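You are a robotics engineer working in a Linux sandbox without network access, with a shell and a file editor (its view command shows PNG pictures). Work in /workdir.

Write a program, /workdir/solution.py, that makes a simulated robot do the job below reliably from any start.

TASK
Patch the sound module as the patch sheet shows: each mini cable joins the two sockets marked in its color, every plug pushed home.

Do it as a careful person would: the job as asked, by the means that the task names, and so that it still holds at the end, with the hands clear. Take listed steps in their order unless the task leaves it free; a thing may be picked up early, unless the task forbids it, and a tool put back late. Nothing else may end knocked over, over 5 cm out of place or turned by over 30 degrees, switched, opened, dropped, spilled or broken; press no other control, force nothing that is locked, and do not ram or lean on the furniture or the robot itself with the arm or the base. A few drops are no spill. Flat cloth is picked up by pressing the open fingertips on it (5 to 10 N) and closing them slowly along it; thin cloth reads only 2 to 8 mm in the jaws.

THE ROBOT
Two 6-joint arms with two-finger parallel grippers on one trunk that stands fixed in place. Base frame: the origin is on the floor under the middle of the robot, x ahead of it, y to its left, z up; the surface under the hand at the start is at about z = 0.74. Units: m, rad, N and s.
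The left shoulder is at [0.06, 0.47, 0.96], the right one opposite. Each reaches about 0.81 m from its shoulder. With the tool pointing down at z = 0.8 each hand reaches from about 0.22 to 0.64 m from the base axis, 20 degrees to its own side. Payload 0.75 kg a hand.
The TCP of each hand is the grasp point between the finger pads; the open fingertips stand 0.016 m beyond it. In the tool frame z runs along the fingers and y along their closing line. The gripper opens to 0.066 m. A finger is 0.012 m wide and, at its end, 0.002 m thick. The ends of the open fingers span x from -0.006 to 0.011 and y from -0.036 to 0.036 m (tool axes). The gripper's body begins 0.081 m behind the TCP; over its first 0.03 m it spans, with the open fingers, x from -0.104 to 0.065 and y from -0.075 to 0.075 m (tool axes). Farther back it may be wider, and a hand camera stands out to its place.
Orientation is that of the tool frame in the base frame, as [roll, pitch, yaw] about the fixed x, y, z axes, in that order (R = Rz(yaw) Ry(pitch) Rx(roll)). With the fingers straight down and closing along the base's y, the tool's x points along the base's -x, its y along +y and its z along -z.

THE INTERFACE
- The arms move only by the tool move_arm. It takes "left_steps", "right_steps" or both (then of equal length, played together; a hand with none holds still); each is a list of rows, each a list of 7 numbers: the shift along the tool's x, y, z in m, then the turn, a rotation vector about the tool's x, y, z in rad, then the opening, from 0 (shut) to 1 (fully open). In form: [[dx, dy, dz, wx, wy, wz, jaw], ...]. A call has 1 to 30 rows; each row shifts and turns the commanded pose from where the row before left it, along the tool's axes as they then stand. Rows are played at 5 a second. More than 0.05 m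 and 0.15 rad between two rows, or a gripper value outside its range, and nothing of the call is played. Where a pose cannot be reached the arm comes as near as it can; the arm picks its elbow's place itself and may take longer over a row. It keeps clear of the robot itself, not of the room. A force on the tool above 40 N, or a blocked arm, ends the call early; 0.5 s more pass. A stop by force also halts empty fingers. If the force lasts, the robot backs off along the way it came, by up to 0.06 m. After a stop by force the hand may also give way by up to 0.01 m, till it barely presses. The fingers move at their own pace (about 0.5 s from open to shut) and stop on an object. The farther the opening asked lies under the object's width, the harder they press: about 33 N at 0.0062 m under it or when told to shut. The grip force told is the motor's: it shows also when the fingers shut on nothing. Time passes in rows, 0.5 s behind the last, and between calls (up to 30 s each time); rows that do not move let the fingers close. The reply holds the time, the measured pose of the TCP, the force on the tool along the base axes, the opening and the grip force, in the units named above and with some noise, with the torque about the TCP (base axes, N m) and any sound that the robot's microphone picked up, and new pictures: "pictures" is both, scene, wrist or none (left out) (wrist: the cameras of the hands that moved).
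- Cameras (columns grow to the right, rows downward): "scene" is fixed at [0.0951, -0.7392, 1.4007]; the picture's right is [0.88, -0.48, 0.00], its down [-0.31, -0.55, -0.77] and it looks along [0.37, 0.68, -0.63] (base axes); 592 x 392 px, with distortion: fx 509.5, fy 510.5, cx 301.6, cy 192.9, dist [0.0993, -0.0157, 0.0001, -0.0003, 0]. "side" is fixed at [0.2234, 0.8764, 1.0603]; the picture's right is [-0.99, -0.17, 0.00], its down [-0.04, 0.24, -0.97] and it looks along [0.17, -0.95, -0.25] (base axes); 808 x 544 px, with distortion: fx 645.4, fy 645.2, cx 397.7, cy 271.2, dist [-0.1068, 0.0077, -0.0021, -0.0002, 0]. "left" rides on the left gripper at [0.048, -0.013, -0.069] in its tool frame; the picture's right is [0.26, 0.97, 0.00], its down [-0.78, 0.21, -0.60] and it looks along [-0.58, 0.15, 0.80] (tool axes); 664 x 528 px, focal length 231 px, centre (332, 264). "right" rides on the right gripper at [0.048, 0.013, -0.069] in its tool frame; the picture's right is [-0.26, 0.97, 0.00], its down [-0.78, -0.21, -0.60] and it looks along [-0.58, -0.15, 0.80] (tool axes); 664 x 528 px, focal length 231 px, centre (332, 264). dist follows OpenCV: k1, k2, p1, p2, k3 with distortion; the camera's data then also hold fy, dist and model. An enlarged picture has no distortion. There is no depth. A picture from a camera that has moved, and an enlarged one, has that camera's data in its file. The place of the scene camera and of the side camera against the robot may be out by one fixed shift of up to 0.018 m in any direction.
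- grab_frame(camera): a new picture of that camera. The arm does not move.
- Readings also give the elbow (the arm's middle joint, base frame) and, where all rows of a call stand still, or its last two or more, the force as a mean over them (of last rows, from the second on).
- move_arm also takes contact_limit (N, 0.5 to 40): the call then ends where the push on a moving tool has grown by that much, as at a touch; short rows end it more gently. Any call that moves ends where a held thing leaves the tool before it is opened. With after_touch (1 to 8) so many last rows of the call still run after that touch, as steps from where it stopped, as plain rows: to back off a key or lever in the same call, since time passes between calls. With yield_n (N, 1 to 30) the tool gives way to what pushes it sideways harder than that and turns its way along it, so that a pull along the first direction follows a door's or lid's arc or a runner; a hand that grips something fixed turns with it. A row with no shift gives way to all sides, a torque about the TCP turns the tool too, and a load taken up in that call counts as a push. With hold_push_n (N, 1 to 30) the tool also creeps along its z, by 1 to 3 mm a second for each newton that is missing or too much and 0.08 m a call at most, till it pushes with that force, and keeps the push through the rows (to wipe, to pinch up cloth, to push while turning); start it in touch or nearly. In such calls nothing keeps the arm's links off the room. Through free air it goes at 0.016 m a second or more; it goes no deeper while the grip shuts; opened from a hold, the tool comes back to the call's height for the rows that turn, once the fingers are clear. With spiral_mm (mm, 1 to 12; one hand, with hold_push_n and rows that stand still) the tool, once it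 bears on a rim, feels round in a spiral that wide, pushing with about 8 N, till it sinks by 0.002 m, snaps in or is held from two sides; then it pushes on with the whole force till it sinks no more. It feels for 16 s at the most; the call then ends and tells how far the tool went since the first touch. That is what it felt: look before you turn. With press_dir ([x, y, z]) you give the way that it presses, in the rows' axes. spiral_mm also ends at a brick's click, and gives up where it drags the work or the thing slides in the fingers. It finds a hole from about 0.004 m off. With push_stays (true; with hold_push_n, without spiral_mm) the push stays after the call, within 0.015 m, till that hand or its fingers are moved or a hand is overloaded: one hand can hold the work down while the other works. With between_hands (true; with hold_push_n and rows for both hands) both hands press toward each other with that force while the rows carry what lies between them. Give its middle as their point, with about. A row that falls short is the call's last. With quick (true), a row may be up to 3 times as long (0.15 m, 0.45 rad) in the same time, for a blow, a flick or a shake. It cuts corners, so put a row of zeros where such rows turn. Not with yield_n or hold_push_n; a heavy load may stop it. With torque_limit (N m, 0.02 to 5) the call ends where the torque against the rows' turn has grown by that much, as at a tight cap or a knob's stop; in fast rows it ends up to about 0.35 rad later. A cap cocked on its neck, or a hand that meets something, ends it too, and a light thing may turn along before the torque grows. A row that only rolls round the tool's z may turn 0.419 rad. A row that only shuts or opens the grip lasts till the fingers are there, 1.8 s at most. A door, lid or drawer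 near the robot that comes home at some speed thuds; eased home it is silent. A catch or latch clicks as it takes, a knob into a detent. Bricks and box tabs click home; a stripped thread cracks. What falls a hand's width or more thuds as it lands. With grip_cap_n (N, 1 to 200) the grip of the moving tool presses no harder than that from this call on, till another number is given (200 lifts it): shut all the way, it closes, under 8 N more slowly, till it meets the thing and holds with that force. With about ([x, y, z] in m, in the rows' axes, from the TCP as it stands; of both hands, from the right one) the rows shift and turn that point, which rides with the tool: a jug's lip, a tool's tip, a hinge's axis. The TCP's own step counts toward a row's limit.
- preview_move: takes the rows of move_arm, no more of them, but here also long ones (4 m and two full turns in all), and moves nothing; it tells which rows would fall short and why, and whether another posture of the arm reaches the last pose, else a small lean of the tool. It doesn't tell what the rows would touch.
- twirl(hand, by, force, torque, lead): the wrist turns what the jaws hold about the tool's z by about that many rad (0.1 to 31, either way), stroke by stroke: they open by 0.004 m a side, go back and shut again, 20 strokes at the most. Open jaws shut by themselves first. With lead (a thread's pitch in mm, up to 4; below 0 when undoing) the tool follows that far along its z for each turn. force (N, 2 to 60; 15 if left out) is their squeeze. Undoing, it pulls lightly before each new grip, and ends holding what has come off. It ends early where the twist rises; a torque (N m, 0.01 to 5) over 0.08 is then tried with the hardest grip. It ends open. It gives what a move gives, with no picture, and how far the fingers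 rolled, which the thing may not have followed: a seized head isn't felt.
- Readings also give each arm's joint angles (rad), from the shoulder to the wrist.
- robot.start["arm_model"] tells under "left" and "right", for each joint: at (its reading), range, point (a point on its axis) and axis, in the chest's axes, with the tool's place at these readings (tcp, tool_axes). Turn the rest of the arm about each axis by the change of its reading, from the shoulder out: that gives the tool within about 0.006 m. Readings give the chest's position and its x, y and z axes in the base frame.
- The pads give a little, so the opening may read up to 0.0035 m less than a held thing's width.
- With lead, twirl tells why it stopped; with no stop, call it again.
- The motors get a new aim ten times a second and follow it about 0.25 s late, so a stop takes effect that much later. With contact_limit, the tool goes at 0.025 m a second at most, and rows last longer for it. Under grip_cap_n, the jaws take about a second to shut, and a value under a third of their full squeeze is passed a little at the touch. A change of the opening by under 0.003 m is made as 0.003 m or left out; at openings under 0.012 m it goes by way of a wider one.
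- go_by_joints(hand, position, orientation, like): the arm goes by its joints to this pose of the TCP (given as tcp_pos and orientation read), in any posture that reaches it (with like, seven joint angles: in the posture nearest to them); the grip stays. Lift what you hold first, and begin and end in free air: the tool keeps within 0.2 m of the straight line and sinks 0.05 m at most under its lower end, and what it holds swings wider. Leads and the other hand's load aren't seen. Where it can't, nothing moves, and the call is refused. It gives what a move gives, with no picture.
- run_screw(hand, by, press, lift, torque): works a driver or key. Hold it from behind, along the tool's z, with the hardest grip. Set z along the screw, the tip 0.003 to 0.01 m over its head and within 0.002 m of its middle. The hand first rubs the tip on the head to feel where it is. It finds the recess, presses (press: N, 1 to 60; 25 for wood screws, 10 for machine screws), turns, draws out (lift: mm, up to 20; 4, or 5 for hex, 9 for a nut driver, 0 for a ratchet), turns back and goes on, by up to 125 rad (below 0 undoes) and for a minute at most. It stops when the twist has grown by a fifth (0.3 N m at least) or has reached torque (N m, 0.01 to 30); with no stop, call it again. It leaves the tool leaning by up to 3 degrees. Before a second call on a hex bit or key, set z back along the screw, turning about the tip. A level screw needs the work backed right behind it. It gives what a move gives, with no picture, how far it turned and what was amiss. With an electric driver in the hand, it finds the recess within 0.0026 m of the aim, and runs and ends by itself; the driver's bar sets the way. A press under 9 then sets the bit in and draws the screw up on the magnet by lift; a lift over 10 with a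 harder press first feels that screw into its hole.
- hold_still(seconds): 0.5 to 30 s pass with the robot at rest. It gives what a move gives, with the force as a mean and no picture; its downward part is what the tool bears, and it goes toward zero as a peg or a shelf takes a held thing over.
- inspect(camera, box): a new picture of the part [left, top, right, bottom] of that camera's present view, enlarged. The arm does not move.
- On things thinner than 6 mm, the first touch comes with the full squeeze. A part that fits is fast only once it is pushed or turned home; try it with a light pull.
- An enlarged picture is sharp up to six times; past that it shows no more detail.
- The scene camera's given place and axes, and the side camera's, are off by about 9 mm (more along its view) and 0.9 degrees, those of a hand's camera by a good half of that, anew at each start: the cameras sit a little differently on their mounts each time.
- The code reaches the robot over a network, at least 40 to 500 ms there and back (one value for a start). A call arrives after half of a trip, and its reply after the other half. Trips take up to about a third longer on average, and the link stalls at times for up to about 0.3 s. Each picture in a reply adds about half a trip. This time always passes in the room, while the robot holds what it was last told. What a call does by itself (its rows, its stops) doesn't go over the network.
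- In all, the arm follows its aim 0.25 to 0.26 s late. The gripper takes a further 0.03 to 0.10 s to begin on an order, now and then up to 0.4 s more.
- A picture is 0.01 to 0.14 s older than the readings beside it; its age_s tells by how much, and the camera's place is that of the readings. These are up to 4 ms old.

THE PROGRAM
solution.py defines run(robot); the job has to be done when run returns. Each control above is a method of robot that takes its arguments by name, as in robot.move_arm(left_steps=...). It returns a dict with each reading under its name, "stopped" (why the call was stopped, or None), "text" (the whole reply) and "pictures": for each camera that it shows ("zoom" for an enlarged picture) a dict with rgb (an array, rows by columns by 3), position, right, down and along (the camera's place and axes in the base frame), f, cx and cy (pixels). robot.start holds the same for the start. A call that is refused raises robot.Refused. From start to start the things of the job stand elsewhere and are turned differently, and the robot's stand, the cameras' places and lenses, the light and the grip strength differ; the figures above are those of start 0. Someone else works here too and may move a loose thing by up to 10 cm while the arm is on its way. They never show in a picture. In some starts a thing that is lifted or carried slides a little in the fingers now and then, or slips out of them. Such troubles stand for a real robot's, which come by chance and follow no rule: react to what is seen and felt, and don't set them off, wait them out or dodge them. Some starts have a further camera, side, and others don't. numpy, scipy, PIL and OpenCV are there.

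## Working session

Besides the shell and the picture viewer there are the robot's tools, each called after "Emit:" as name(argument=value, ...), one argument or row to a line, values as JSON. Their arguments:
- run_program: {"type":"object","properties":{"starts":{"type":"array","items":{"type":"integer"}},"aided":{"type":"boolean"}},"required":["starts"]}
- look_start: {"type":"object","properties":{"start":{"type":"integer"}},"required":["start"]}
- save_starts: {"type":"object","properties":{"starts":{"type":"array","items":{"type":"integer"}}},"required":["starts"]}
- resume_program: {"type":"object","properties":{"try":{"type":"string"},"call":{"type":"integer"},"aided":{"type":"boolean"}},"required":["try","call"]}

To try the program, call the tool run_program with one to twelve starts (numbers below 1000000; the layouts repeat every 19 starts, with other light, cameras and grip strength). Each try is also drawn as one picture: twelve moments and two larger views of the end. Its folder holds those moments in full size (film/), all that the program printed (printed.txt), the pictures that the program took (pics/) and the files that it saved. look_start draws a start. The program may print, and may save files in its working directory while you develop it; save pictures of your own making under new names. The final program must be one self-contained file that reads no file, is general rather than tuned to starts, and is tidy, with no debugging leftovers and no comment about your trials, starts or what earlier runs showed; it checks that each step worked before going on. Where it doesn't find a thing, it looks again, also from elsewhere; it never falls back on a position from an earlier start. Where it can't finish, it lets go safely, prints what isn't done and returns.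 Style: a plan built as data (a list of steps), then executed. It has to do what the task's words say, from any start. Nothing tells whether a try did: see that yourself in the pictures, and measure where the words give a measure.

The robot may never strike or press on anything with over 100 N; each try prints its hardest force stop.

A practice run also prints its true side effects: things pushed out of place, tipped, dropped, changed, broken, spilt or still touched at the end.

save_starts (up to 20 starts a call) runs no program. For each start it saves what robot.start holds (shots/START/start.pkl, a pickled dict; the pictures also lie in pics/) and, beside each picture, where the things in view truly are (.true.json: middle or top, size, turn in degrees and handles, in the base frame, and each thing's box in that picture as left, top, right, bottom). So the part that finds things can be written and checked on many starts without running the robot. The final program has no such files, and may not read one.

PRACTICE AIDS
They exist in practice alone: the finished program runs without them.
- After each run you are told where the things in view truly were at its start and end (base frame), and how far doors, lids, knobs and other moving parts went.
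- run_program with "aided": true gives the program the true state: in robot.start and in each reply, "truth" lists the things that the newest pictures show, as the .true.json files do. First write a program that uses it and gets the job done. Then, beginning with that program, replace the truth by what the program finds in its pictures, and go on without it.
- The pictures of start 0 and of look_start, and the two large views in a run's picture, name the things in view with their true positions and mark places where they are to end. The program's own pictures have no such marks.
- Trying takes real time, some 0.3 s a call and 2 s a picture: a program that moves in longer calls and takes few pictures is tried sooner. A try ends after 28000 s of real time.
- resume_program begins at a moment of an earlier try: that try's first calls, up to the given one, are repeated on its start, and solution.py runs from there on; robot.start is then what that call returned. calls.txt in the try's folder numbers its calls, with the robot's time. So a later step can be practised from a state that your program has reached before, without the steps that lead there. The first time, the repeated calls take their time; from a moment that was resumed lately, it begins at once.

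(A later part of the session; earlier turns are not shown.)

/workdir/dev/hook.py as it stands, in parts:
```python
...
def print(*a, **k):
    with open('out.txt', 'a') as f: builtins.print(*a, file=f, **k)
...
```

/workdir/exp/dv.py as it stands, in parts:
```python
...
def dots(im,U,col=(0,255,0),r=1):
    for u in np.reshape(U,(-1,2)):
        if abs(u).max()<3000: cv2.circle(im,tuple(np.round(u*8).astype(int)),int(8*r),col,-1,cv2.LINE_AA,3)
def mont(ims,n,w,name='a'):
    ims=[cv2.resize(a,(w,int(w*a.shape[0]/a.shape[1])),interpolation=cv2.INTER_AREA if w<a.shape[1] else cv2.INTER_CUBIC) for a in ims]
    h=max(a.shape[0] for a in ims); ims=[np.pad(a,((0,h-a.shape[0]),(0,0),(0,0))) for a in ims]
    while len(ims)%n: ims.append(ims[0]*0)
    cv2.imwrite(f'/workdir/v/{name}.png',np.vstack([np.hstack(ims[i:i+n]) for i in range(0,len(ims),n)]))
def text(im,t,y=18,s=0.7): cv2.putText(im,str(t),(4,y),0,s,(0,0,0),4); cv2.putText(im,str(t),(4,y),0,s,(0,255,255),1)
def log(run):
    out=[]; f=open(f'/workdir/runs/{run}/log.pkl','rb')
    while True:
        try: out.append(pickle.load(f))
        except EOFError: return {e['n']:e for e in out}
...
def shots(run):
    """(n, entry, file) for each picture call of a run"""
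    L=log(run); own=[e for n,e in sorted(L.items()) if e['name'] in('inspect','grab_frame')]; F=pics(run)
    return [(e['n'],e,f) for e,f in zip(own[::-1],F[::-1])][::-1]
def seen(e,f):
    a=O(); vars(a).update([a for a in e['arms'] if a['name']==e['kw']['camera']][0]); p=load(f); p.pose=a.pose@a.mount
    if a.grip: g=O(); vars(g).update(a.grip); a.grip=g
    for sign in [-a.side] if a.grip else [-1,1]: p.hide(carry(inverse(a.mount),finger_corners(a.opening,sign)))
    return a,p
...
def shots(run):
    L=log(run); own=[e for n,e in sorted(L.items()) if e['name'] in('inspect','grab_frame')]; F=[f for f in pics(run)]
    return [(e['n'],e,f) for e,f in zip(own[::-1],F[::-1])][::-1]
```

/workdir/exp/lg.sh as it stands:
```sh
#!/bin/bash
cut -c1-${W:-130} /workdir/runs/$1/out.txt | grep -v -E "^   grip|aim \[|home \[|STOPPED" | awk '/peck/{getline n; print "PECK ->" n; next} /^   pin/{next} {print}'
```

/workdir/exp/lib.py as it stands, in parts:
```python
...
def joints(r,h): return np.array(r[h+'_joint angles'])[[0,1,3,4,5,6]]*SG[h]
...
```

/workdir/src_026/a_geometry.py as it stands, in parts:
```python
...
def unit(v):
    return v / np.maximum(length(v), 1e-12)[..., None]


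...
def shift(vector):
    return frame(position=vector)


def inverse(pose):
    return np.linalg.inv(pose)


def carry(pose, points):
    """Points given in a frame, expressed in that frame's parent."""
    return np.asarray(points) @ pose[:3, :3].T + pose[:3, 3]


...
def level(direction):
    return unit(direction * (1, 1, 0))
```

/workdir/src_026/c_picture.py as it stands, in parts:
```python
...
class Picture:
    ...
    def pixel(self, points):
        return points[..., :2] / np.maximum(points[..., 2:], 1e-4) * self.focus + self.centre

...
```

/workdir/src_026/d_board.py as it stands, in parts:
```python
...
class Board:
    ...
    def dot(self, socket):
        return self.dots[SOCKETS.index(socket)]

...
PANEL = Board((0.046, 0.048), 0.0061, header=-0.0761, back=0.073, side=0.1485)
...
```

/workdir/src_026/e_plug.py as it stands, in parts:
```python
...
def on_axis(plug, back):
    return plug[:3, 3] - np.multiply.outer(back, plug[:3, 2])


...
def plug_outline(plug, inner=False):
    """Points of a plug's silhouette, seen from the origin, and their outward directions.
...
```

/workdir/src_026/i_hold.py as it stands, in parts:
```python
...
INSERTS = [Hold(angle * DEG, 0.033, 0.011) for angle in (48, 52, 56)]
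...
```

```bash
cd /workdir; cut -c1-130 runs/026_start2/out.txt | grep -v "aim \[" ; sed -n 128,140p runs/026_start0/calls.txt | cut -c1-250
```

```text
[8 t=9 cpu=3] pick green
   pick [3.28, inf, 0.67, inf] left [0.289 0.28  0.74 ] 48.0 0.028
   home [-41.8   3.6   2. ] 0.0 [-0.99  0.17 -0.02] [-5.1  2.6  1.1]
   home [-15.4   5.   -0.2] 0.0 [-0.99  0.17  0.  ] [-4.   2.7  2. ]
   home [-2.2  2.  -0.2] 0.0 [-0.99  0.16  0.02] [-8.5  4.1 10.5]
   touch 0.2 0.7559 [-10.2   6.9  26.7]
   shut 0.0095 [ 2.5 -1.4 -2.8]
   grip 0.89 [  2.9  -9.7 -32.4] [45.9 -0.7]
[23 t=33 cpu=3] take_hanging right
   approach -10 20 0.033 [ 1.4  -0.01  1.72 -0.8   0.91  0.7 ] [0.336 0.02  0.973] [ 0. -0. -1.]
   approach -10 -10 0.041 [0.88 0.01 1.68 0.28 0.75 0.07] [ 0.355 -0.021  0.984] [-0.21 -0.01 -0.98]
   home [-54.1  13.4  40.9] 7.0 [-0.07  0.   -1.  ] [-3.4 -3.2 -1.3]
   home [-15.   -4.2  12.6] 3.0 [-0.05  0.05 -1.  ] [0.6 0.6 2.5]
   home [ 2.8 -0.9  0.8] 9.0 [ 0.03  0.13 -0.99] [-3.7 -3.8 -0.4]
   home [-0.  -3.6  3.1] 6.1 [-0.05  0.06 -1.  ] [3.7 5.1 0.7]
   home [ 0.8  1.9 -0.7] 3.8 [ 0.   0.1 -1. ] [-3.8 -3.7 -1.3]
   shut 0.0091 [-2.7 -3.6  0.6]
   grip 0.8 [  1.3   1.4 -33.7] [43.5 -2.1]
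[40 t=59 cpu=4] take_hanging left
   stretched [0.008 0.001 0.233] 0.0106 [-0.1 -1.1  5.3] [-0.8 -3.5 -3.5]
   approach -10 20 0.035 [-0.78  0.13  1.68 -0.83  0.78  0.72] [ 0.345 -0.02   0.968] [ 0. -0. -1.]
   home [-41.9 -14.6  36.7] 2.8 [ 0.25  0.06 -0.97] [-4.3  3.4 -1.7]
   home [-13.7  -0.1  12.8] 10.5 [ 0.26 -0.06 -0.96] [-2.7  4.3 -0.8]
   home [ 1.3 -0.2 -1.3] 4.4 [ 0.24  0.01 -0.97] [ 1.3 -0.6  2.1]
   shut 0.0072 [-0.6  0.4  1.8]
   grip 0.9 [ -2.    3.8 -35.9] [54.4  2. ]
[54 t=82 cpu=5] hover
   hover 3.68 0.019
[55 t=89 cpu=5] enter ('left', (1, 1), 48)
   panel [ 8.4  1.1 -0.1] 287 0.79
   grip 1.0 [ -2.    3.4 -36.2] [53.   1.3]
   pin [ 3.  -1.9 31.5] [ 0.  -1.1] 272 0.8 [-4.2 -0.1  0.9]
   grip 1.0 [ -1.9   2.9 -36.2] [55.5  0.8]
   pin [1.4 3.1 8.7] [-0.7  0.5] 283 0.74 [0.8 0.6 2.3]
    try [-0.3  0.4  0. ]
   grip 1.0 [ -1.8   2.4 -36.5] [51.6  1.4]
   pin [ 4.  -2.2 13.8] [ 0.3 -1.8] 281 0.76 [-1.9  0.6  1.8]
      peck [  0.6  38.3   0.3 -21.3   5.4  15.5] [ -0.6  23.2  -0.3  18.6  -0.4 -13.5]
   grip 0.94 [ -1.9   2.9 -36.3] [51.1  1.3]
   pin [ 0.5 -0.5 -4.1] [-1.1 -1.7] 261 0.69 [-1.9  2.6  6.6]
[64 t=98 cpu=6] enter ('right', (1, 2), 48)
   panel [ 6.3 -4.3 -6.9] 268 0.8
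   grip 1.0 [  1.1   1.8 -32.9] [47.8 -5.2]
   pin [-2.5  2.  33.9] [-1.9 -1.5] 109 0.72 [-4.3 -3.   3. ]
   grip 0.97 [  1.    1.4 -33.3] [46.4 -5.6]
   pin [-5.2  7.5 17.9] [ 0.5 -0.3] 111 0.7 [-0.7  8.4  6.8]
   grip 0.97 [  1.    1.3 -33.1] [47.7 -6.7]
   pin [-8.8  7.2 11. ] [-0.2 -0.3] 121 0.74 [-0.5 17.9  8.8]
   grip 1.0 [  1.    1.6 -33. ] [48.4 -7. ]
   pin [ 1.4  1.9 23.1] [-0.   0.6] 105 0.71 [-0.6 15.7  5.2]
    try [-0.5 -0.2  0. ]
   grip 0.97 [  1.    1.6 -32.9] [49.5 -7. ]
   pin [ 4.1  2.2 24.9] [-0.2  0.4] 96 0.67 [-2.1  8.6  4.6]
   grip 0.97 [  0.8   1.1 -33. ] [52.1 -6.8]
   pin [ 4.2  2.4 24.6] [-0.6  0.1] 97 0.68 [-2.1  7.7  2. ]
   grip 1.0 [  1.1   1.8 -32.8] [47.6 -7.2]
   pin [ 4.7  3.6 23.7] [-0.6  0.3] 102 0.71 [-0.7 10.1  2.8]
   grip 0.97 [  0.9   1.3 -33.2] [47.5 -7.4]
   pin [ 3.1  4.2 22.4] [-0.8  0.2] 102 0.7 [0.3 8.1 2.7]
   grip 0.93 [  0.7   0.4 -33.3] [53.  -6.8]
   pin [ 0.6  3.7 21.3] [-2.5 -1. ] 101 0.7 [-2.6  4.4  2.4]
      peck [ 12.8  43.3 -19.5  -6.9  -9.   -3.9] [-12.8  24.9  19.5   9.4   4.    1.4]
   grip 0.97 [  1.3   1.8 -32.8] [54.6 -8.5]
   pin [-7.6  8.5  1.2] [-3.4 -3. ] 130 0.76 [-5.   9.2 13.8]
   grip 1.0 [  1.3   2.1 -32.8] [57.4 -6.7]
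   pin [ 1.  -1.8 24.4] [-0.6 -0.4] 107 0.73 [ 1.2 10.   1.1]
   grip 0.9 [  1.5   2.6 -32.7] [53.9 -6.9]
   pin [-7.4  3.4 10.8] [-2.9 -1.7] 126 0.75 [-2.6  9.8  9.3]
   grip 0.9 [  1.4   2.3 -32.8] [57.  -7.2]
   pin [-1.9  3.4 12.2] [-0. -0.] 116 0.74 [-1.3 12.7  9.7]
   grip 0.93 [  1.7   3.1 -32.5] [59.9 -8.3]
   pin [-4.3  2.2 10.5] [-1.5 -0.9] 116 0.71 [-2.7 17.2 10. ]
    try [-0.4 -0.3  0. ]
   grip 0.97 [  1.3   1.5 -33.1] [59.1 -8. ]
   pin [ 0.4  2.4 13.5] [-0.5 -0. ] 103 0.7 [-4.7 10.  10.2]
   grip 0.97 [  1.2   1.1 -33.3] [63.7 -7.4]
   pin [ 1.5  3.2 13.7] [-0.6  0. ] 101 0.7 [-1.7 11.5  8.4]
      peck [  5.   10.5   1.6 -16.4   2.7  12.4] [ -5.   45.2  -1.6  13.9   2.3 -10.6]
   grip 0.97 [  1.6   2.9 -32.6] [61.4 -8.8]
   pin [-2.9  2.5  7.8] [-2.7 -2.2] 107 0.67 [-4.9 13.4 15.4]
    try [-1.5 -0.9  0. ]
   grip 0.9 [  1.5   2.2 -32.8] [60.4 -8.3]
   pin [-2.   2.3  8.7] [-2.9 -2.1] 110 0.71 [-3.  15.5 11.6]
   grip 0.93 [  1.2   1.4 -33.1] [61.1 -8.5]
   pin [-1.1  2.   9. ] [-3.1 -2. ] 105 0.7 [-1.9 14.9 11.8]
   grip 0.9 [  1.4   1.9 -32.9] [60.2 -8.7]
   pin [-0.9  1.6  9.5] [-2.7 -2.1] 104 0.7 [-3.6 13.7 11.5]
      peck [ 9.4 13.3 -2.3 -2.2  4.4 -4.9] [-9.4 35.9  2.3  6.2  0.2  0.9]
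   grip 0.9 [  1.9   3.7 -32.2] [57.5 -9.1]
   pin [-6.2  3.   2.1] [-1.9 -2.8] 113 0.64 [-6.7 14.  17.1]
    try [ 0.7  0.4 -0. ]
   grip 0.9 [  1.6   2.8 -32.6] [59.1 -8.8]
   pin [-3.   2.   8.8] [-2.2 -2.1] 107 0.69 [-1.6 10.5  6.6]
   grip 0.9 [  1.6   2.2 -32.8] [60.6 -7.9]
   pin [ 7.9  2.3 16.6] [-0.6  0. ] 89 0.65 [-1.2 10.6  4.8]
   grip 1.0 [  1.5   1.9 -32.9] [61.  -7.7]
   pin [ 1.7  2.9 11.4] [-2.  -1.1] 101 0.69 [-2.2  9.7  5.2]
      peck [12.9 19.2 -1.4 -9.8 -4.1 -7.2] [-12.9  32.9   1.4  12.5   0.1   5.2]
   grip 0.93 [  2.    3.8 -32.1] [57.2 -8.9]
   pin [-7.1  5.2 -0.1] [-0.9 -2.2] 115 0.64 [-5.7  9.6 18. ]
    try [-2.6 -1.5  0. ]
   grip 0.97 [  1.9   3.2 -32.5] [61.8 -8.2]
   pin [-5.4  5.5  6.3] [-1.5 -1.2] 116 0.7 [ 0.  11.2  3.7]
   grip 0.83 [  1.5   2.1 -32.8] [61.4 -8. ]
   pin [-1.9  0.7 10.3] [-2.5 -1.7] 102 0.68 [-1.  11.4  7. ]
      peck [13.9 19.4 -3.7 -6.3  3.5 -7.6] [-13.9  31.2   3.7   8.3   1.5   5.1]
   grip 0.97 [  1.9   3.2 -32.5] [60.4 -8.9]
   pin [-10.1   3.1  -0.3] [-1.3 -2.8] 124 0.67 [-4.1 12.3 16.7]
   grip 0.9 [  1.7   2.5 -32.7] [61.5 -8.1]
   pin [-1.9 -5.4 19.9] [-1.  -1.4] 100 0.68 [-0.6 13.7  3.5]
   grip 0.86 [  1.7   2.2 -32.8] [62.8 -8.1]
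   pin [-1.1  2.7  8.8] [-1.4 -0.5] 105 0.71 [-3.8  7.9 10.5]
    try [ 1.7  1.  -0. ]
   grip 0.97 [  1.6   2.1 -32.8] [62.4 -8.1]
   pin [ 2.1  4.1 10.4] [-0.6  0.2] 100 0.68 [-2.4 10.1  8.4]
   grip 0.93 [  1.8   2.6 -32.7] [62.3 -7.8]
   pin [ 3.   3.6 10.7] [-0.5  1. ] 103 0.73 [-2.9 10.1  8.9]
      peck [  7.9  10.6   1.1 -10.8   7.7  -4.5] [-7.9 40.3 -1.1 14.8 -4.2  7.2]
   grip 0.87 [  1.7   2.5 -32.7] [61.9 -8.2]
   pin [-0.5  4.2  4.7] [ 0.1 -0. ] 107 0.69 [-4.8 11.7 13.7]
    try [-0.4 -0.2  0. ]
   grip 0.97 [  1.8   2.6 -32.8] [63.3 -6.9]
   pin [ 2.6  3.4 13.9] [-0.2  0.3] 96 0.7 [ 1.9 11.   0.5]
   grip 0.97 [  1.8   2.5 -32.8] [63.9 -6.2]
   pin [ 1.8  1.6 14.8] [-1.2  0.3] 103 0.73 [-1.1 10.5  2.8]
   grip 0.9 [  1.8   2.8 -32.7] [63.2 -6.4]
   pin [ 2.2  2.3 15.8] [-1.8  0.7] 99 0.72 [ 0.  10.2  2.8]
   grip 0.97 [  1.6   2.1 -32.9] [63.6 -5.6]
   pin [ 1.   2.9 15.2] [-2.4  0.8] 102 0.73 [ 0.4 10.3  2.9]
      peck [ 11.3  24.    1.4 -37.5  -1.5  18.8] [-11.3  34.   -1.4  33.5  -3.5 -15.7]
   grip 0.97 [  2.3   4.6 -32.1] [61.9 -8.7]
   pin [-7.6  5.   1.1] [-2.1 -0.7] 117 0.65 [-3.3 11.4 15.5]
   grip 0.93 [  1.8   2.5 -32.8] [64.6 -7. ]
   pin [ 0.5 -5.4 23.3] [-0.7 -0.9] 94 0.69 [ 0.6 10.   1.5]
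   grip 0.9 [  1.8   2.7 -32.9] [65.6 -6.1]
   pin [-0.5  4.4  8.6] [-0. -0.] 99 0.67 [-3.1  5.9  9. ]
green: the green plug has shifted in the right hand
[145 t=181 cpu=11] recover green
   grip 0.86 [  2.1   3.2 -32.8] [65.3 -4.7]
[148 t=184 cpu=12] draw_out ('left', (1, 1), 48)
green: the green plug does not come out
[152 t=191 cpu=12] recover green
   STOPPED 154 stopped in row 4 (left hand): the force on the tool passed its limit at 40 N (the readings are from after the stop)
[154 t=194 cpu=12] recover green
   STOPPED 156 stopped in row 4 (left hand): the force on the tool passed its limit at 40 N (the readings are from after the stop)
[156 t=196 cpu=12] recover green
   STOPPED 158 stopped in row 4 (left hand): the force on the tool passed its limit at 40 N (the readings are from after the stop)
[158 t=199 cpu=12] hover
   hover 3.37 0.026
[159 t=201 cpu=12] draw_out ('left', (1, 1), 48)
   panel [-5.8 19.4 -1.3] 289 0.84
   not seen 0.025
   not seen 0.06
   not seen 0.11
green: the green plug is not where it was expected
[166 t=209 cpu=12] recover green
   grip 0.68 [  2.1   2.8 -32.9] [63.5 -2.6]
[170 t=212 cpu=12] take_hanging left
   approach 50 30 0.051 [-1.41 -0.05  1.82  0.91  0.83 -1.91] [ 0.336 -0.02   0.973] [ 0. -0. -1.]
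   not seen 0.07
   not seen 0.06
   not seen 0.11
   approach -10 30 0.051 [-0.63  0.06  1.35 -0.83  1.24  0.44] [ 0.336 -0.02   1.073] [ 0. -0. -1.]
   not seen 0.07
   not seen 0.06
   not seen 0.11
green: the green plug is not where it was expected
[185 t=240 cpu=14] recover green
[186 t=240 cpu=14] recover green
[187 t=240 cpu=14] recover green
[188 t=240 cpu=14] finish
[188 t=240 cpu=14] lay_down
   HEARD 190 heard: thud, thud
Not done: the green cable is not patched.
Not done: the yellow cable is not patched.
Not done: the red cable is not patched.
Not done: the purple cable is not patched.
Not done: the blue cable is not patched.
Not done: the orange cable is not patched.
128 150.6 s inspect
129 151.7 s move_arm
130 152.6 s move_arm
131 152.7 s inspect
132 153.8 s move_arm
133 153.9 s inspect
134 154.9 s move_arm
135 155.0 s inspect
136 157.6 s move_arm
137 159.7 s hold_still
138 159.8 s inspect
139 161.4 s move_arm
140 161.6 s inspect
```

View /workdir/runs/026_start2/film.png

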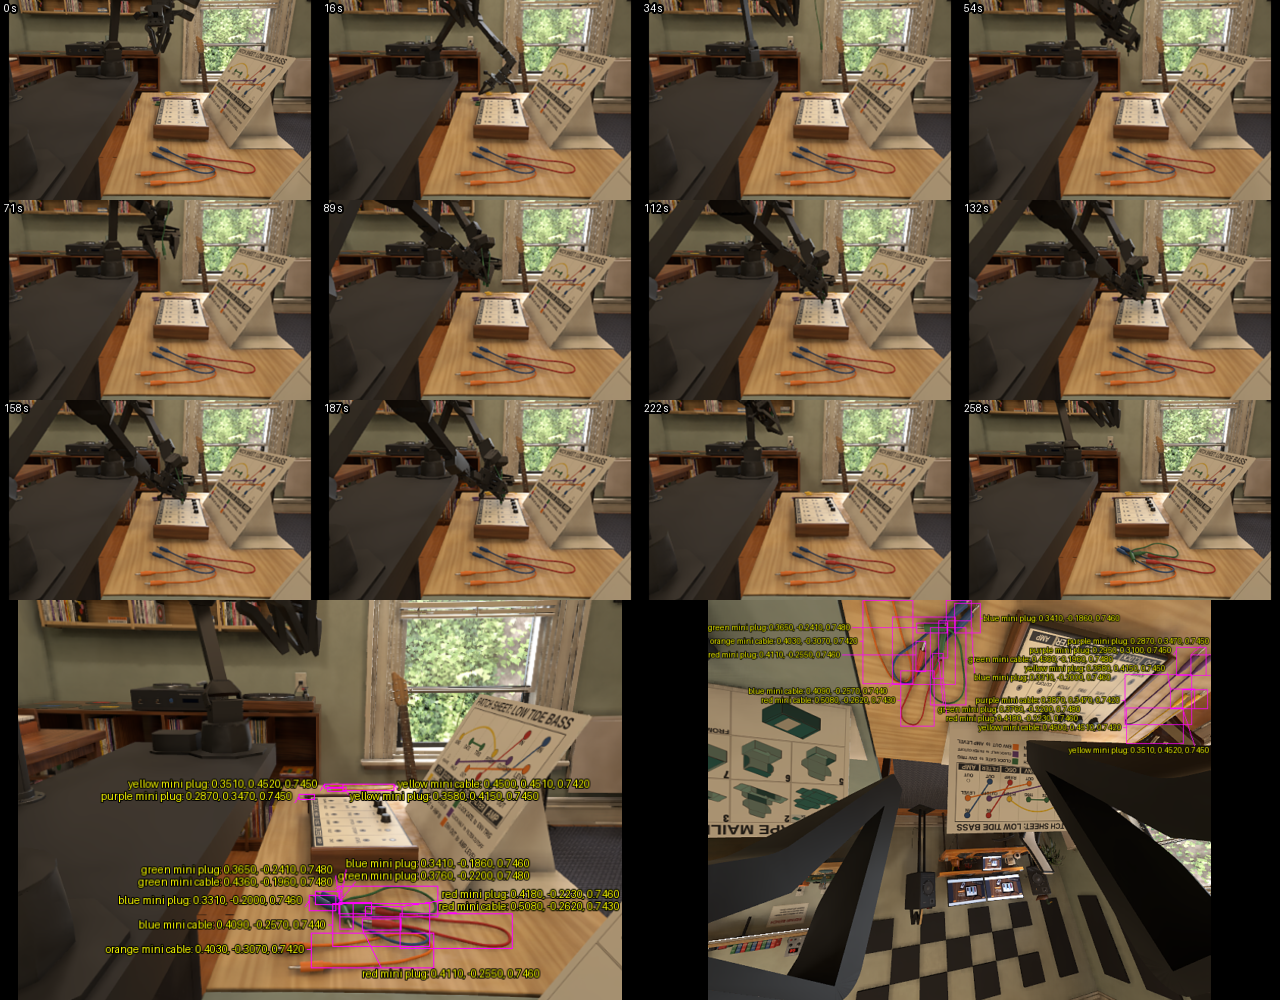

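```bash
cd /workdir; W=120 exp/lg.sh 026_start3 | grep -v "   try" | cut -c1-110; cat exp/t10.py exp/dv.py
```

```text
[8 t=8 cpu=3] pick green
   pick [4.44, inf, 7.43, inf] left [0.473 0.265 0.736] 90.0 0.028
   not seen 0.025
   touch 0.5 0.7558 [-19.5  13.   19.7]
   shut 0.0093 [ 5.9 -2.1 -3. ]
[27 t=30 cpu=4] take_hanging right
   approach 0 20 0.033 [ 1.12  0.08  1.6  -0.6   0.73  0.35] [0.44  0.02  0.973] [ 0. -0. -1.]
   not seen 0.07
   not seen 0.06
   approach 0 -20 0.04 [ 0.73  0.32  1.06  0.3   0.98 -0.04] [0.489 0.006 1.056] [ 0.04 -0.09 -1.  ]
   shut 0.0086 [-1.7 -4.7  0.5]
[43 t=48 cpu=5] take_hanging left
   stretched [ 0.003 -0.004  0.236] 0.0104 [-3.   2.5  4. ] [ 0.3  1.1 -4.8]
   approach -20 20 0.033 [-0.63  0.41  1.24 -0.81  1.03  0.74] [ 0.445 -0.024  0.975] [ 0. -0. -1.]
   shut 0.0096 [ 1.9 -2.4 -0.5]
[59 t=69 cpu=5] hover
   hover 3.63 0.025
[60 t=75 cpu=5] enter ('left', (1, 1), 48)
   panel [-21.6  -0.9 -11.5] 311 0.81
PECK ->   pin [ 1.  -0.9 -4.2] [-0.9  0.3] 234 0.7 [-1.3  2.   5.2]
[69 t=81 cpu=6] enter ('right', (1, 2), 48)
   panel [-12.1  10.7  -4. ] 278 0.89
PECK ->   pin [0.5 1.8 0.1] [-2.5 -0.2] 137 0.71 [-4.5 -6.4  6.2]
      eased
[80 t=89 cpu=7] push_home ('left', (1, 1), 48)
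   HEARD 82 heard: snap
   push 30 True [-8.5  7.1  6.4]
[84 t=94 cpu=7] push_home ('right', (1, 2), 48)
   HEARD 86 heard: snap
   push 30 True [-3.7 -5.3  5.7]
[88 t=99 cpu=8] pick yellow
   pick [0.36, inf, 0.36, inf] left [0.339 0.411 0.745] 48.0 0.028
   touch 4.0 0.7557 [-8.1  2.8 10.6]
   shut 0.0093 [ 4.8 -0.1 -4.1]
[101 t=117 cpu=8] take_hanging right
   approach 0 20 0.033 [ 1.12  0.08  1.6  -0.6   0.73  0.35] [0.44  0.02  0.973] [ 0. -0. -1.]
   approach 0 -20 0.05 [ 0.68  0.24  1.51  0.68  0.62 -0.41] [0.479 0.004 0.979] [ 0.    0.05 -1.  ]
   shut 0.0078 [-3.4 -4.  -1. ]
[113 t=133 cpu=9] take_hanging left
   stretched [ 0.007 -0.001  0.238] 0.0103 [ 0.2 -1.2  2.5] [-2.6 -3.3 -4.8]
   approach 0 20 0.034 [-0.75  0.24  1.54 -0.62  0.62  0.37] [ 0.445 -0.02   0.965] [ 0. -0. -1.]
   shut 0.008 [-2.8  3.3 -0.1]
[127 t=152 cpu=10] hover
   hover 2.16 0.113
[128 t=158 cpu=10] enter ('left', (1, 0), 48)
   panel [-27.6 -10.2  -7.8] 220 0.58
yellow: the yellow plug has shifted in the left hand
[131 t=159 cpu=10] recover yellow
[135 t=161 cpu=10] take_hanging left
   stretched [ 0.008 -0.006  0.246] 0.0081 [0.8 0.1 1.8] [-0.6  0.6 -1.2]
   approach -50 -30 0.05 [-0.69  0.28  1.48 -0.85  0.75  1.78] [ 0.446 -0.026  0.978] [ 0. -0. -1.]
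   shut 0.0097 [-4.1  4.3 -0.9]
[149 t=182 cpu=11] hover
   hover 3.02 0.117
[150 t=188 cpu=11] enter ('left', (1, 0), 48)
   panel [-26.8  -5.9 -11.2] 283 0.7
PECK ->   pin [ 0.7 -1.8  0.5] [-2.4  1.4] 227 0.54 [-5.3  3.9  9.6]
      eased
PECK ->   pin [ 1.5 -0.3  0.5] [-2.7  3.8] 209 0.5 [-5.9  2.7  9.7]
      eased
PECK ->   pin [-0.7  3.2 -0.4] [-5.7 12.4] 211 0.51 [-4.8  2.7  8.7]
      eased
[185 t=213 cpu=14] enter ('right', (1, 3), 48)
   panel [-9.2 11.4 -1. ] 355 0.86
PECK ->   pin [-1.6 -0.5 -2.5] [-1.3 -1.1] 155 0.7 [-1.  -2.6  4.1]
      eased
[196 t=221 cpu=15] push_home ('left', (1, 0), 48)
   push 30 False [-1.5 -2.2  2.4]
   push 37 False [-9.3  8.8 12.3]
yellow: the yellow plug did not go home
[203 t=228 cpu=16] recover yellow
[205 t=231 cpu=16] hover
   hover 1.55 0.106
[206 t=232 cpu=16] push_home ('left', (1, 0), 48)
   panel [-26.5  -4.6 -11.6] 253 0.61
   not seen 0.025
   not seen 0.06
   not seen 0.11
yellow: the yellow plug is not where it was expected
[213 t=238 cpu=17] recover yellow
[215 t=240 cpu=17] draw_out ('right', (1, 3), 48)
[218 t=242 cpu=17] take_hanging left
   approach -10 20 0.033 [-0.62  0.17  1.48 -0.75  0.91  0.61] [ 0.44  -0.02   0.973] [ 0. -0. -1.]
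   approach 50 -10 0.038 [-1.32  0.79  0.62  0.93  1.59 -1.04] [ 0.418 -0.026  0.974] [ 0.07  0.1  -0.99]
   not seen 0.045
yellow: the left hand cannot go straight there
[225 t=256 cpu=17] recover yellow
[229 t=259 cpu=17] finish
[229 t=259 cpu=17] lay_down
Not done: the yellow cable is not patched.
Not done: the red cable is not patched.
Not done: the purple cable is not patched.
Not done: the blue cable is not patched.
Not done: the orange cable is not patched.
from dv import *
ims=[]
for arg in sys.argv[2:]:
    run,ns=arg.split(':'); S=shots(run)
    for n,e,f in S:
        if str(n) in ns.split(','):
            a,p=seen(e,f); im=cv2.imread(f); text(im,f'{run[-6:]} {n} {a.name}'); ims.append(im)
k=int(sys.argv[1]); mont(ims,k,1860//k)
import sys; sys.path.insert(0,'/workdir/exp')
from core import *; import json,glob,pickle,time
np.set_printoptions(precision=4, suppress=True, linewidth=170)
def data(f):
    d=json.load(open(f[:-4]+'.json')); d['rgb']=cv2.imread(f)[:,:,::-1].copy(); return d
def load(f): return Picture(data(f))
def pics(run): return [f for f in sorted(glob.glob(f'/workdir/runs/{run}/pics/*.png')) if '/000_' not in f]
def dots(im,U,col=(0,255,0),r=1):
    for u in np.reshape(U,(-1,2)):
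        if abs(u).max()<3000: cv2.circle(im,tuple(np.round(u*8).astype(int)),int(8*r),col,-1,cv2.LINE_AA,3)
def mont(ims,n,w,name='a'):
    ims=[cv2.resize(a,(w,int(w*a.shape[0]/a.shape[1])),interpolation=cv2.INTER_AREA if w<a.shape[1] else cv2.INTER_CUBIC) for a in ims]
    h=max(a.shape[0] for a in ims); ims=[np.pad(a,((0,h-a.shape[0]),(0,0),(0,0))) for a in ims]
    while len(ims)%n: ims.append(ims[0]*0)
    cv2.imwrite(f'/workdir/v/{name}.png',np.vstack([np.hstack(ims[i:i+n]) for i in range(0,len(ims),n)]))
def text(im,t,y=18,s=0.7): cv2.putText(im,str(t),(4,y),0,s,(0,0,0),4); cv2.putText(im,str(t),(4,y),0,s,(0,255,255),1)
def log(run):
    out=[]; f=open(f'/workdir/runs/{run}/log.pkl','rb')
    while True:
        try: out.append(pickle.load(f))
        except EOFError: return {e['n']:e for e in out}
def drawplug(im,p,plug,col=(0,255,0),r=1.5):
    dots(im,p.pixel(plug_outline(plug)[0]),col,r); dots(im,p.pixel(plug[:3,3]),(255,255,0),2)
class O: pass
def shots(run):
    """(n, entry, file) for each picture call of a run"""
    L=log(run); own=[e for n,e in sorted(L.items()) if e['name'] in('inspect','grab_frame')]; F=pics(run)
    return [(e['n'],e,f) for e,f in zip(own[::-1],F[::-1])][::-1]
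def seen(e,f):
    a=O(); vars(a).update([a for a in e['arms'] if a['name']==e['kw']['camera']][0]); p=load(f); p.pose=a.pose@a.mount
    if a.grip: g=O(); vars(g).update(a.grip); a.grip=g
    for sign in [-a.side] if a.grip else [-1,1]: p.hide(carry(inverse(a.mount),finger_corners(a.opening,sign)))
    return a,p
def ang(g): return np.degrees(np.arctan2(g[:2,2],g[2,2])).round(1)
def shots(run):
    L=log(run); own=[e for n,e in sorted(L.items()) if e['name'] in('inspect','grab_frame')]; F=[f for f in pics(run)]
    return [(e['n'],e,f) for e,f in zip(own[::-1],F[::-1])][::-1]
```

```bash
cd /workdir; cat > exp/pz.py <<'E'
# crops round the pin tip: pz.py cols run:n,n ...
from dv import *
ims=[]
for arg in sys.argv[2:]:
    run,ns=arg.split(':'); S=shots(run)
    for n,e,f in S:
        if str(n) in ns.split(','):
            a,p=seen(e,f); im=cv2.imread(f)
            g=inverse(a.mount)@a.grip.plug; c=p.pixel(on_axis(g,.012)); h=int(.026*p.focus/g[2,3])
            M=np.array([[1,0,h-c[0]],[0,1,h-c[1]]])*(460/(2*h))
            im=cv2.warpAffine(im,M,(460,460),flags=cv2.INTER_CUBIC)
            U=p.pixel(np.vstack([plug_outline(g)[0],g[:3,3]]))@M[:,:2].T+M[:,2]; dots(im,U,(0,255,0),1)
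            text(im,f'{run[-6:]} {n} {a.name}'); ims.append(im)
k=int(sys.argv[1]); mont(ims,k,460)
E
grep -n inspect runs/026_start0/calls.txt | awk '$1+0>0' | cut -d: -f2 | awk '$1>320 && $1<348{printf $1","}'; cd exp; python3 pz.py 4 026_start0:326,328,330,332,343,345,72,74,76,80,82,84,89,91
```

```text
321,323,325,327,329,331,333,335,337,338,339,341,
```

```bash
cd /workdir/exp; python3 - <<'E'
from dv import *
for r in ['026_start0']:
    L=log(r); print([(n,e['name'][:4]) for n,e in L.items() if 319<n<350]); print([(n,e['name'][:4]) for n,e in L.items() if 64<n<94])
E
```

```text
[(320, 'insp'), (321, 'move'), (322, 'insp'), (323, 'move'), (324, 'insp'), (325, 'move'), (326, 'insp'), (327, 'move'), (328, 'insp'), (329, 'move'), (330, 'insp'), (331, 'move'), (332, 'insp'), (333, 'move'), (334, 'insp'), (335, 'move'), (336, 'insp'), (337, 'move'), (338, 'insp'), (339, 'move'), (340, 'insp'), (341, 'move'), (342, 'insp'), (343, 'move'), (344, 'insp'), (345, 'move'), (346, 'insp'), (347, 'insp'), (348, 'insp'), (349, 'move')]
[(65, 'insp'), (66, 'insp'), (67, 'move'), (68, 'insp'), (69, 'move'), (70, 'insp'), (71, 'move'), (72, 'insp'), (73, 'move'), (74, 'insp'), (75, 'move'), (76, 'insp'), (77, 'move'), (78, 'insp'), (79, 'move'), (80, 'insp'), (81, 'move'), (82, 'insp'), (83, 'move'), (84, 'insp'), (85, 'insp'), (86, 'move'), (87, 'move'), (88, 'move'), (89, 'insp'), (90, 'move'), (91, 'insp'), (92, 'move'), (93, 'move')]
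```

```bash
cd /workdir/exp; python3 pz.py 4 026_start0:326,328,330,332,342,344,346,72,74,76,82,84,89,91,62,64
```

```text
(no output)
```

View /workdir/v/a.png

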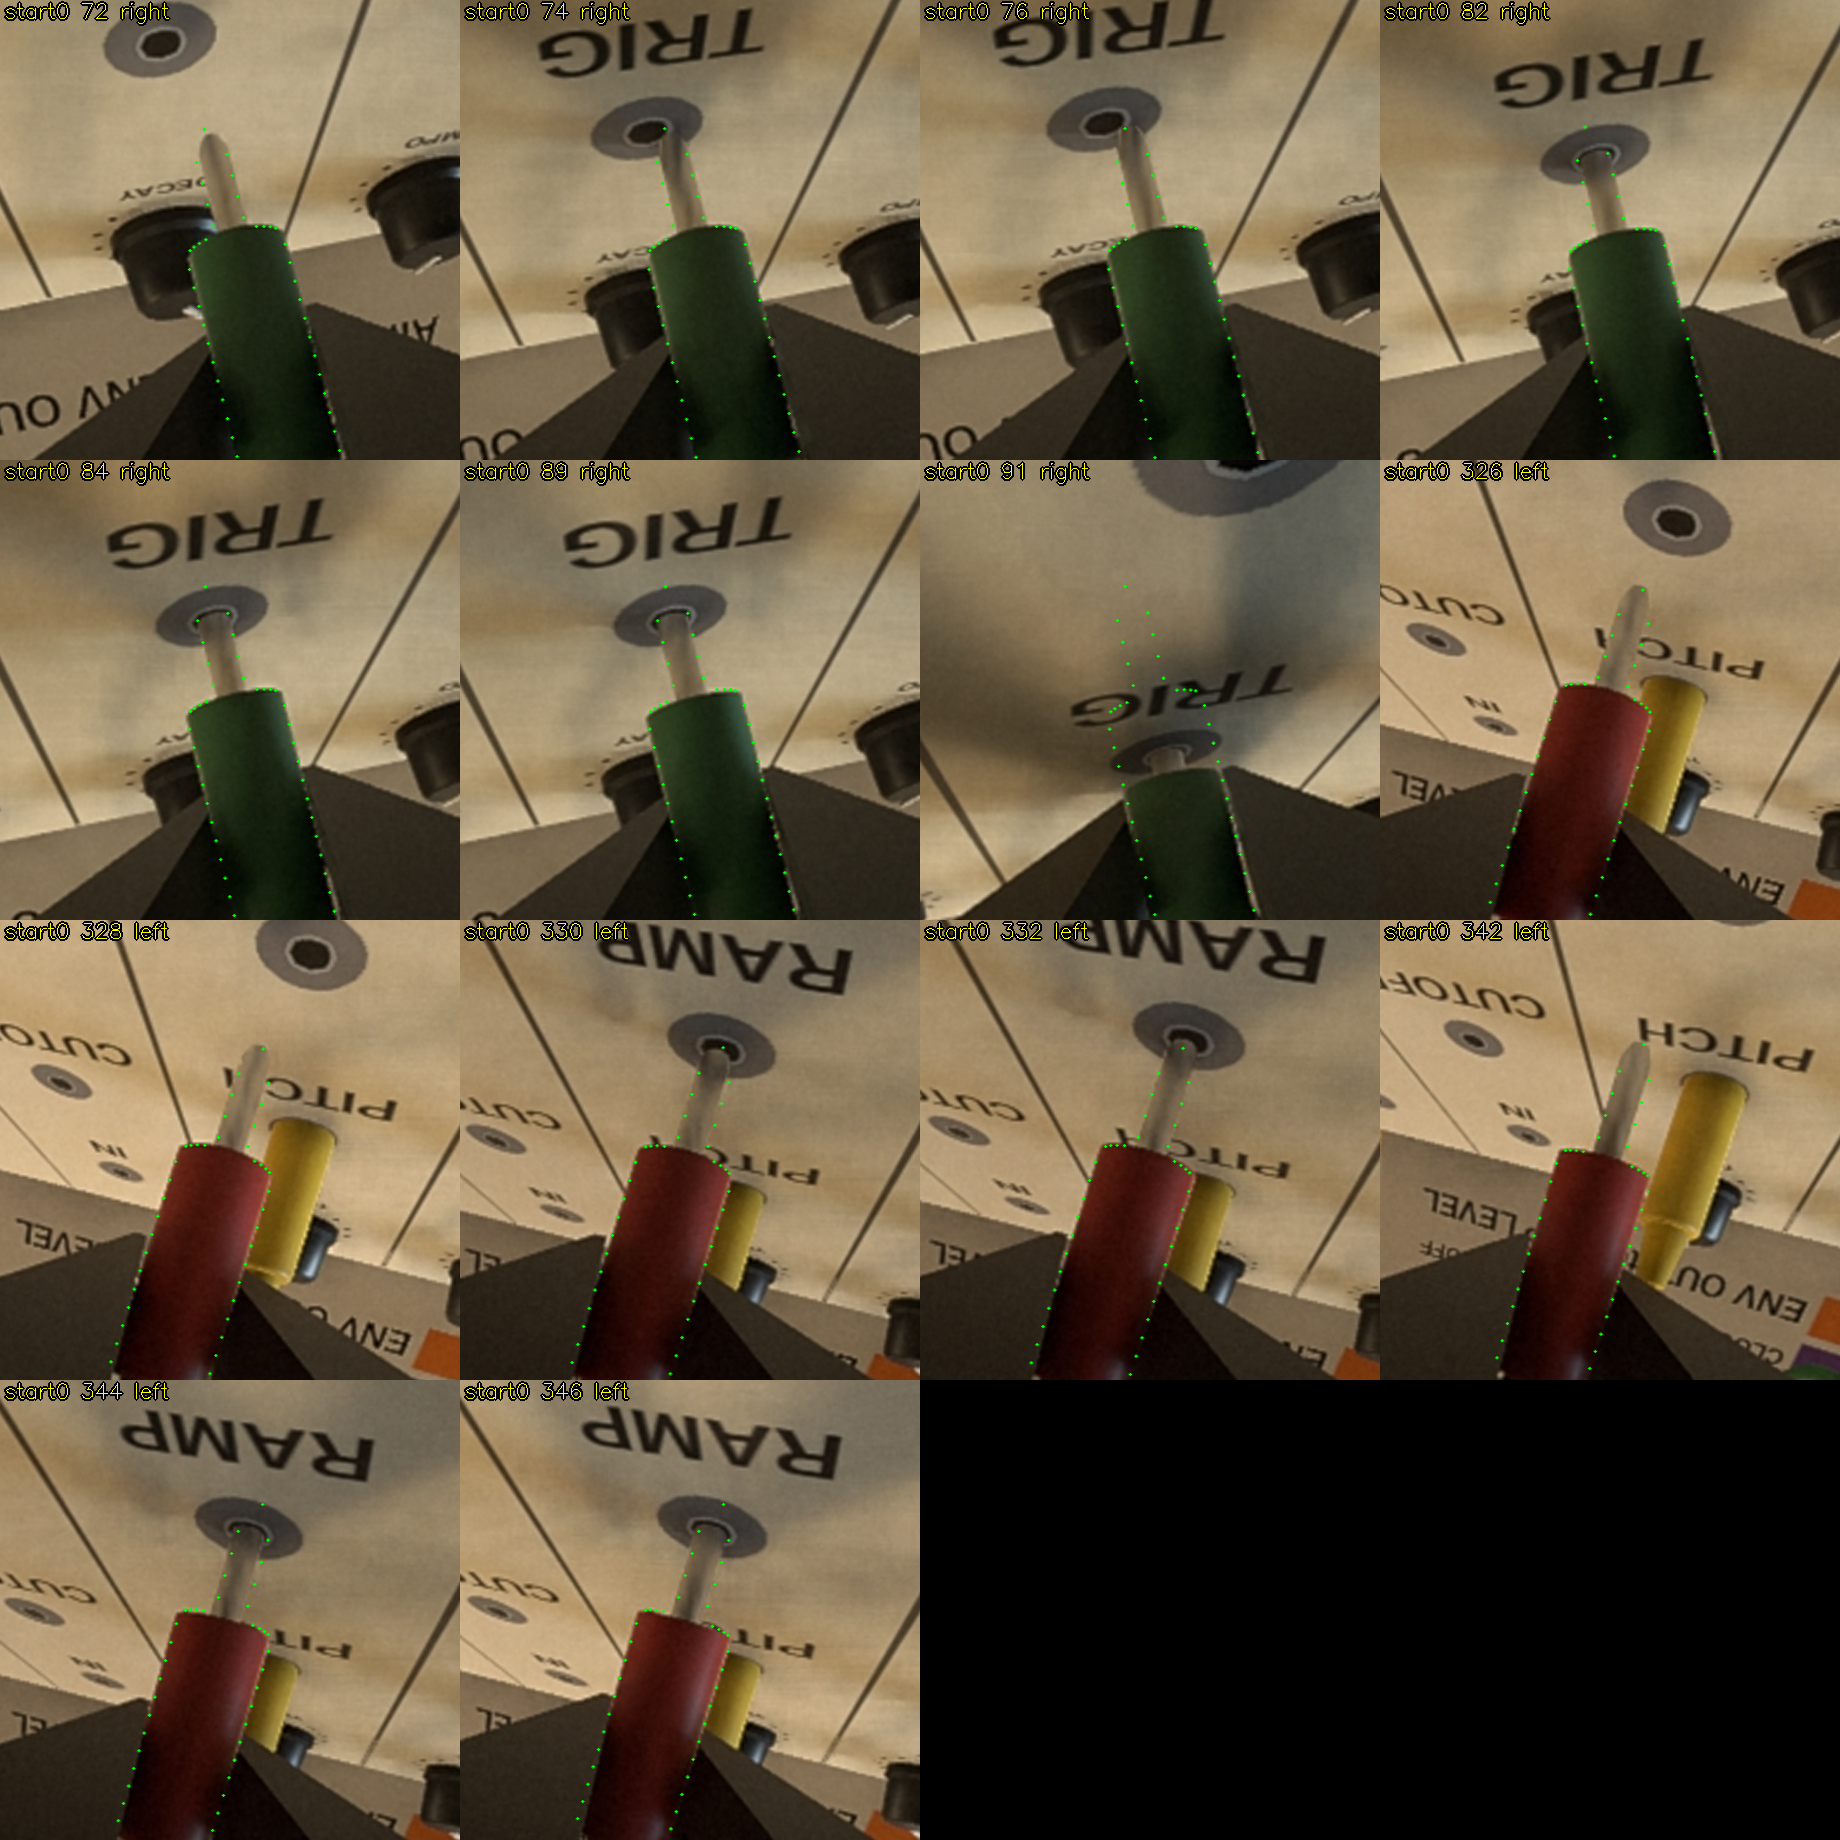

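```bash
cd /workdir/exp; cat > hp.py <<'E'
# hand point in the socket frame and single-picture grip: hp.py run n0 n1 r c
from dv import *
run=sys.argv[1]; n0,n1,r,c=map(int,sys.argv[2:6]); L=log(run)
np.set_printoptions(precision=1,suppress=True)
for n,e,f in shots(run):
    if n0<=n<=n1 and n+1 in L:
        a,p=seen(e,f); nx=L[n+1]; P=nx['panel_seen'].get(a.name)
        if P is None or not a.grip: continue
        g=[x for x in nx['arms'] if x['name']==a.name][0]['grip']
        if not g or not g['sightings']: continue
        T=inverse(P@shift(PANEL.dot((r,c))))@a.pose
        head=level(T[:3,2]); F=np.array([head,np.cross(Z,head),Z])
        tip,rear=g['sightings'][-1]; ax=unit(tip-rear)
        cam=carry(T,a.mount[:3,3]); t=carry(T,tip); hit=cam+(t-cam)*cam[2]/(cam[2]-t[2])
        print(n,'hand',F@carry(T,INSERTS[0].point)*1e3,'pitch',round(np.degrees(np.arccos(-T[2,2])),1),'tip',F@t*1e3,'hit',(F@hit*1e3)[:2],'th',np.degrees(np.arctan2(ax[:2],ax[2])),'tiptool',tip*1e3,'q',a.joints.round(4)*1e3%100)
E
python3 hp.py 026_start0 66 91 1 2; echo; python3 hp.py 026_start0 322 346 0 3
```

```text
66 hand [-54.8  29.3  89.2] pitch 50.5 tip [-54.8  28.4  57.9] hit [55.5 11.6] th [50.6 -4.2] tiptool [28.6 -1.8 24.9] q [28.7 47.6 65.4 79.6 57.8 39. ]
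68 hand [ 2.5  1.7 62.6] pitch 50.4 tip [ 6.1  1.5 30.7] hit [65.5 -7.7] th [45.7 -3.4] tiptool [26.7 -1.8 28.1] q [ 8.6 64.5 41.5  0.5 51.8 63.1]
70 hand [ 0.6  1.3 39.7] pitch 48.7 tip [-1.1  1.3  8.4] hit [13.6 -1. ] th [52.6 -3. ] tiptool [29.1 -1.5 24.3] q [ 5.8  5.5 25.7 31.3 44.2 34.3]
72 hand [ 2.5  2.4 41.5] pitch 49.3 tip [ 1.4  2.4 10.3] hit [19.9 -0.5] th [51. -3.] tiptool [28.8 -1.5 24.5] q [ 4.9  5.1 27.4  5.  36.1 54.6]
74 hand [ 1.1  2.6 31.6] pitch 49.0 tip [0.  2.3 0.4] hit [0.8 2.1] th [51.  -2.8] tiptool [28.7 -1.4 24.6] q [ 6.  23.3 25.6 91.9 30.8 57.9]
76 hand [ 2.8  2.2 31.5] pitch 49.6 tip [-0.   2.3  0.4] hit [0.7 2.1] th [55.7 -1.9] tiptool [30.  -1.1 23. ] q [ 3.1 23.4 30.8 60.2 19.1 83.2]
78 hand [ 5.6  3.1 45.2] pitch 50.2 tip [ 3.8  3.7 13.8] hit [29.  -0.2] th [55.2 -1.8] tiptool [29.7 -1.2 23.7] q [ 1.5  2.6 31.7 65.  19.  85.5]
80 hand [ 3.6  1.8 44. ] pitch 49.3 tip [ 1.6  2.4 12.8] hit [24.2 -1.1] th [53.8 -2. ] tiptool [29.4 -1.1 23.8] q [ 2.2  0.6 31.  98.3 27.9 61.8]
82 hand [ 0.6 -0.1 28.4] pitch 48.4 tip [-0.4  0.1 -3.1] hit [-5.8  0.9] th [52.2 -1.7] tiptool [28.8 -1.2 25.1] q [ 1.6 24.4 31.2 98.6 27.3 64. ]
84 hand [ 2.6  0.1 27.2] pitch 48.6 tip [-0.4  0.2 -4.1] hit [-7.4  1.3] th [56.9 -1.8] tiptool [29.9 -1.1 23.5] q [ 0.9 32.5 21.  94.2 28.2 62.2]
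85 hand [-47.2   3.1  28. ] pitch 46.1 tip [-46.6   4.3  -3.6] hit [-52.2   3.7] th [39.5 -6.1] tiptool [26.8 -1.5 27.4] q [15.  77.4 20.7 52.6 22.3 13.7]
89 hand [ 3.6  0.1 27. ] pitch 48.7 tip [-0.9  0.3 -3.9] hit [-7.5  1.3] th [59.1 -1.8] tiptool [30.6 -1.1 22. ] q [99.4 34.1 19.9 89.5 25.4 66.7]

322 hand [-46.2 -31.8  92.4] pitch 54.8 tip [-49.  -30.6  60.2] hit [62.9 -6.4] th [54.7  8.4] tiptool [32.3  2.9 21.2] q [66.9 41.1 27.3 71.8 23.4  4.1]
324 hand [ 3.4 -0.5 58.6] pitch 54.5 tip [ 0.2 -0.8 26.7] hit [48.5 10.1] th [52.9  8.3] tiptool [32.1  2.9 20.9] q [91.7 24.3 96.  81.9 92.2 22.2]
326 hand [ 2.9 -1.7 40.9] pitch 53.9 tip [-2.  -2.3  8.9] hit [13.4  1.1] th [57.7  6.3] tiptool [33.1  2.3 19.9] q [92.4 62.1 84.8  3.2 84.3 96.3]
328 hand [ 5.5 -1.2 42.8] pitch 54.4 tip [ 0.8 -1.7 10.7] hit [19.7  2.5] th [57.8  7.3] tiptool [33.2  2.5 19.9] q [94.1 60.9 86.3 26.  83.6 79. ]
330 hand [ 3.4 -0.5 31.9] pitch 54.3 tip [-0.3 -0.1  0.2] hit [ 0.1 -0. ] th [53.5  7.8] tiptool [32.3  2.7 20.5] q [92.4 82.1 85.7 45.5 88.1 65.1]
332 hand [ 5.1 -0.4 31.7] pitch 55.1 tip [-1.6 -0.5  0. ] hit [-1.6 -0.5] th [62.7  7.8] tiptool [34.3  2.4 17.6] q [93.7 85.8 87.6 78.  89.  38.3]
334 hand [ 8.9 -2.4 47.5] pitch 56.1 tip [ 4.5 -3.5 15.4] hit [33.2  2.7] th [60.5  5.6] tiptool [33.5  2.1 19.3] q [94.3 62.4 86.  81.7 87.7 32.3]
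336 hand [ 6.2 -1.2 44.3] pitch 54.9 tip [-0.8 -2.2 12.8] hit [21.7  2.8] th [61.4  7.5] tiptool [34.1  2.1 17.4] q [93.4 61.  87.5 43.6 87.3 61.9]
338 hand [ 6.1 -1.3 44.6] pitch 54.9 tip [-1.6 -2.6 13.3] hit [21.5  2.5] th [63.1  6.5] tiptool [34.6  1.9 16.7] q [93.3 60.1 87.7 41.6 87.2 66.8]
340 hand [ 9.8 -2.9 50.6] pitch 56.7 tip [ 5.2 -4.1 18.2] hit [39.5  3.2] th [63.7  5.6] tiptool [34.   2.1 19. ] q [93.1 58.6 86.5 91.  90.  27.4]
342 hand [ 9.1 -2.3 50. ] pitch 56.5 tip [ 4.6 -3.6 17.7] hit [38.   3.5] th [62.3  4.9] tiptool [33.9  2.  19. ] q [93.4 57.8 89.9 93.6 90.7 25. ]
344 hand [ 4.8  0.5 29. ] pitch 55.2 tip [-2.4 -0.3 -2.3] hit [-6.6 -1.2] th [61.6  4.9] tiptool [34.3  1.4 17. ] q [93.3 90.  91.6 91.9 91.1 27.7]
346 hand [ 7.2  0.7 27.9] pitch 55.2 tip [-0.7 -0.2 -3.1] hit [-6.2 -1.4] th [62.1  4.7] tiptool [34.4  1.4 16.2] q [97.9 94.7 86.8  0.  84.4 22.7]
```

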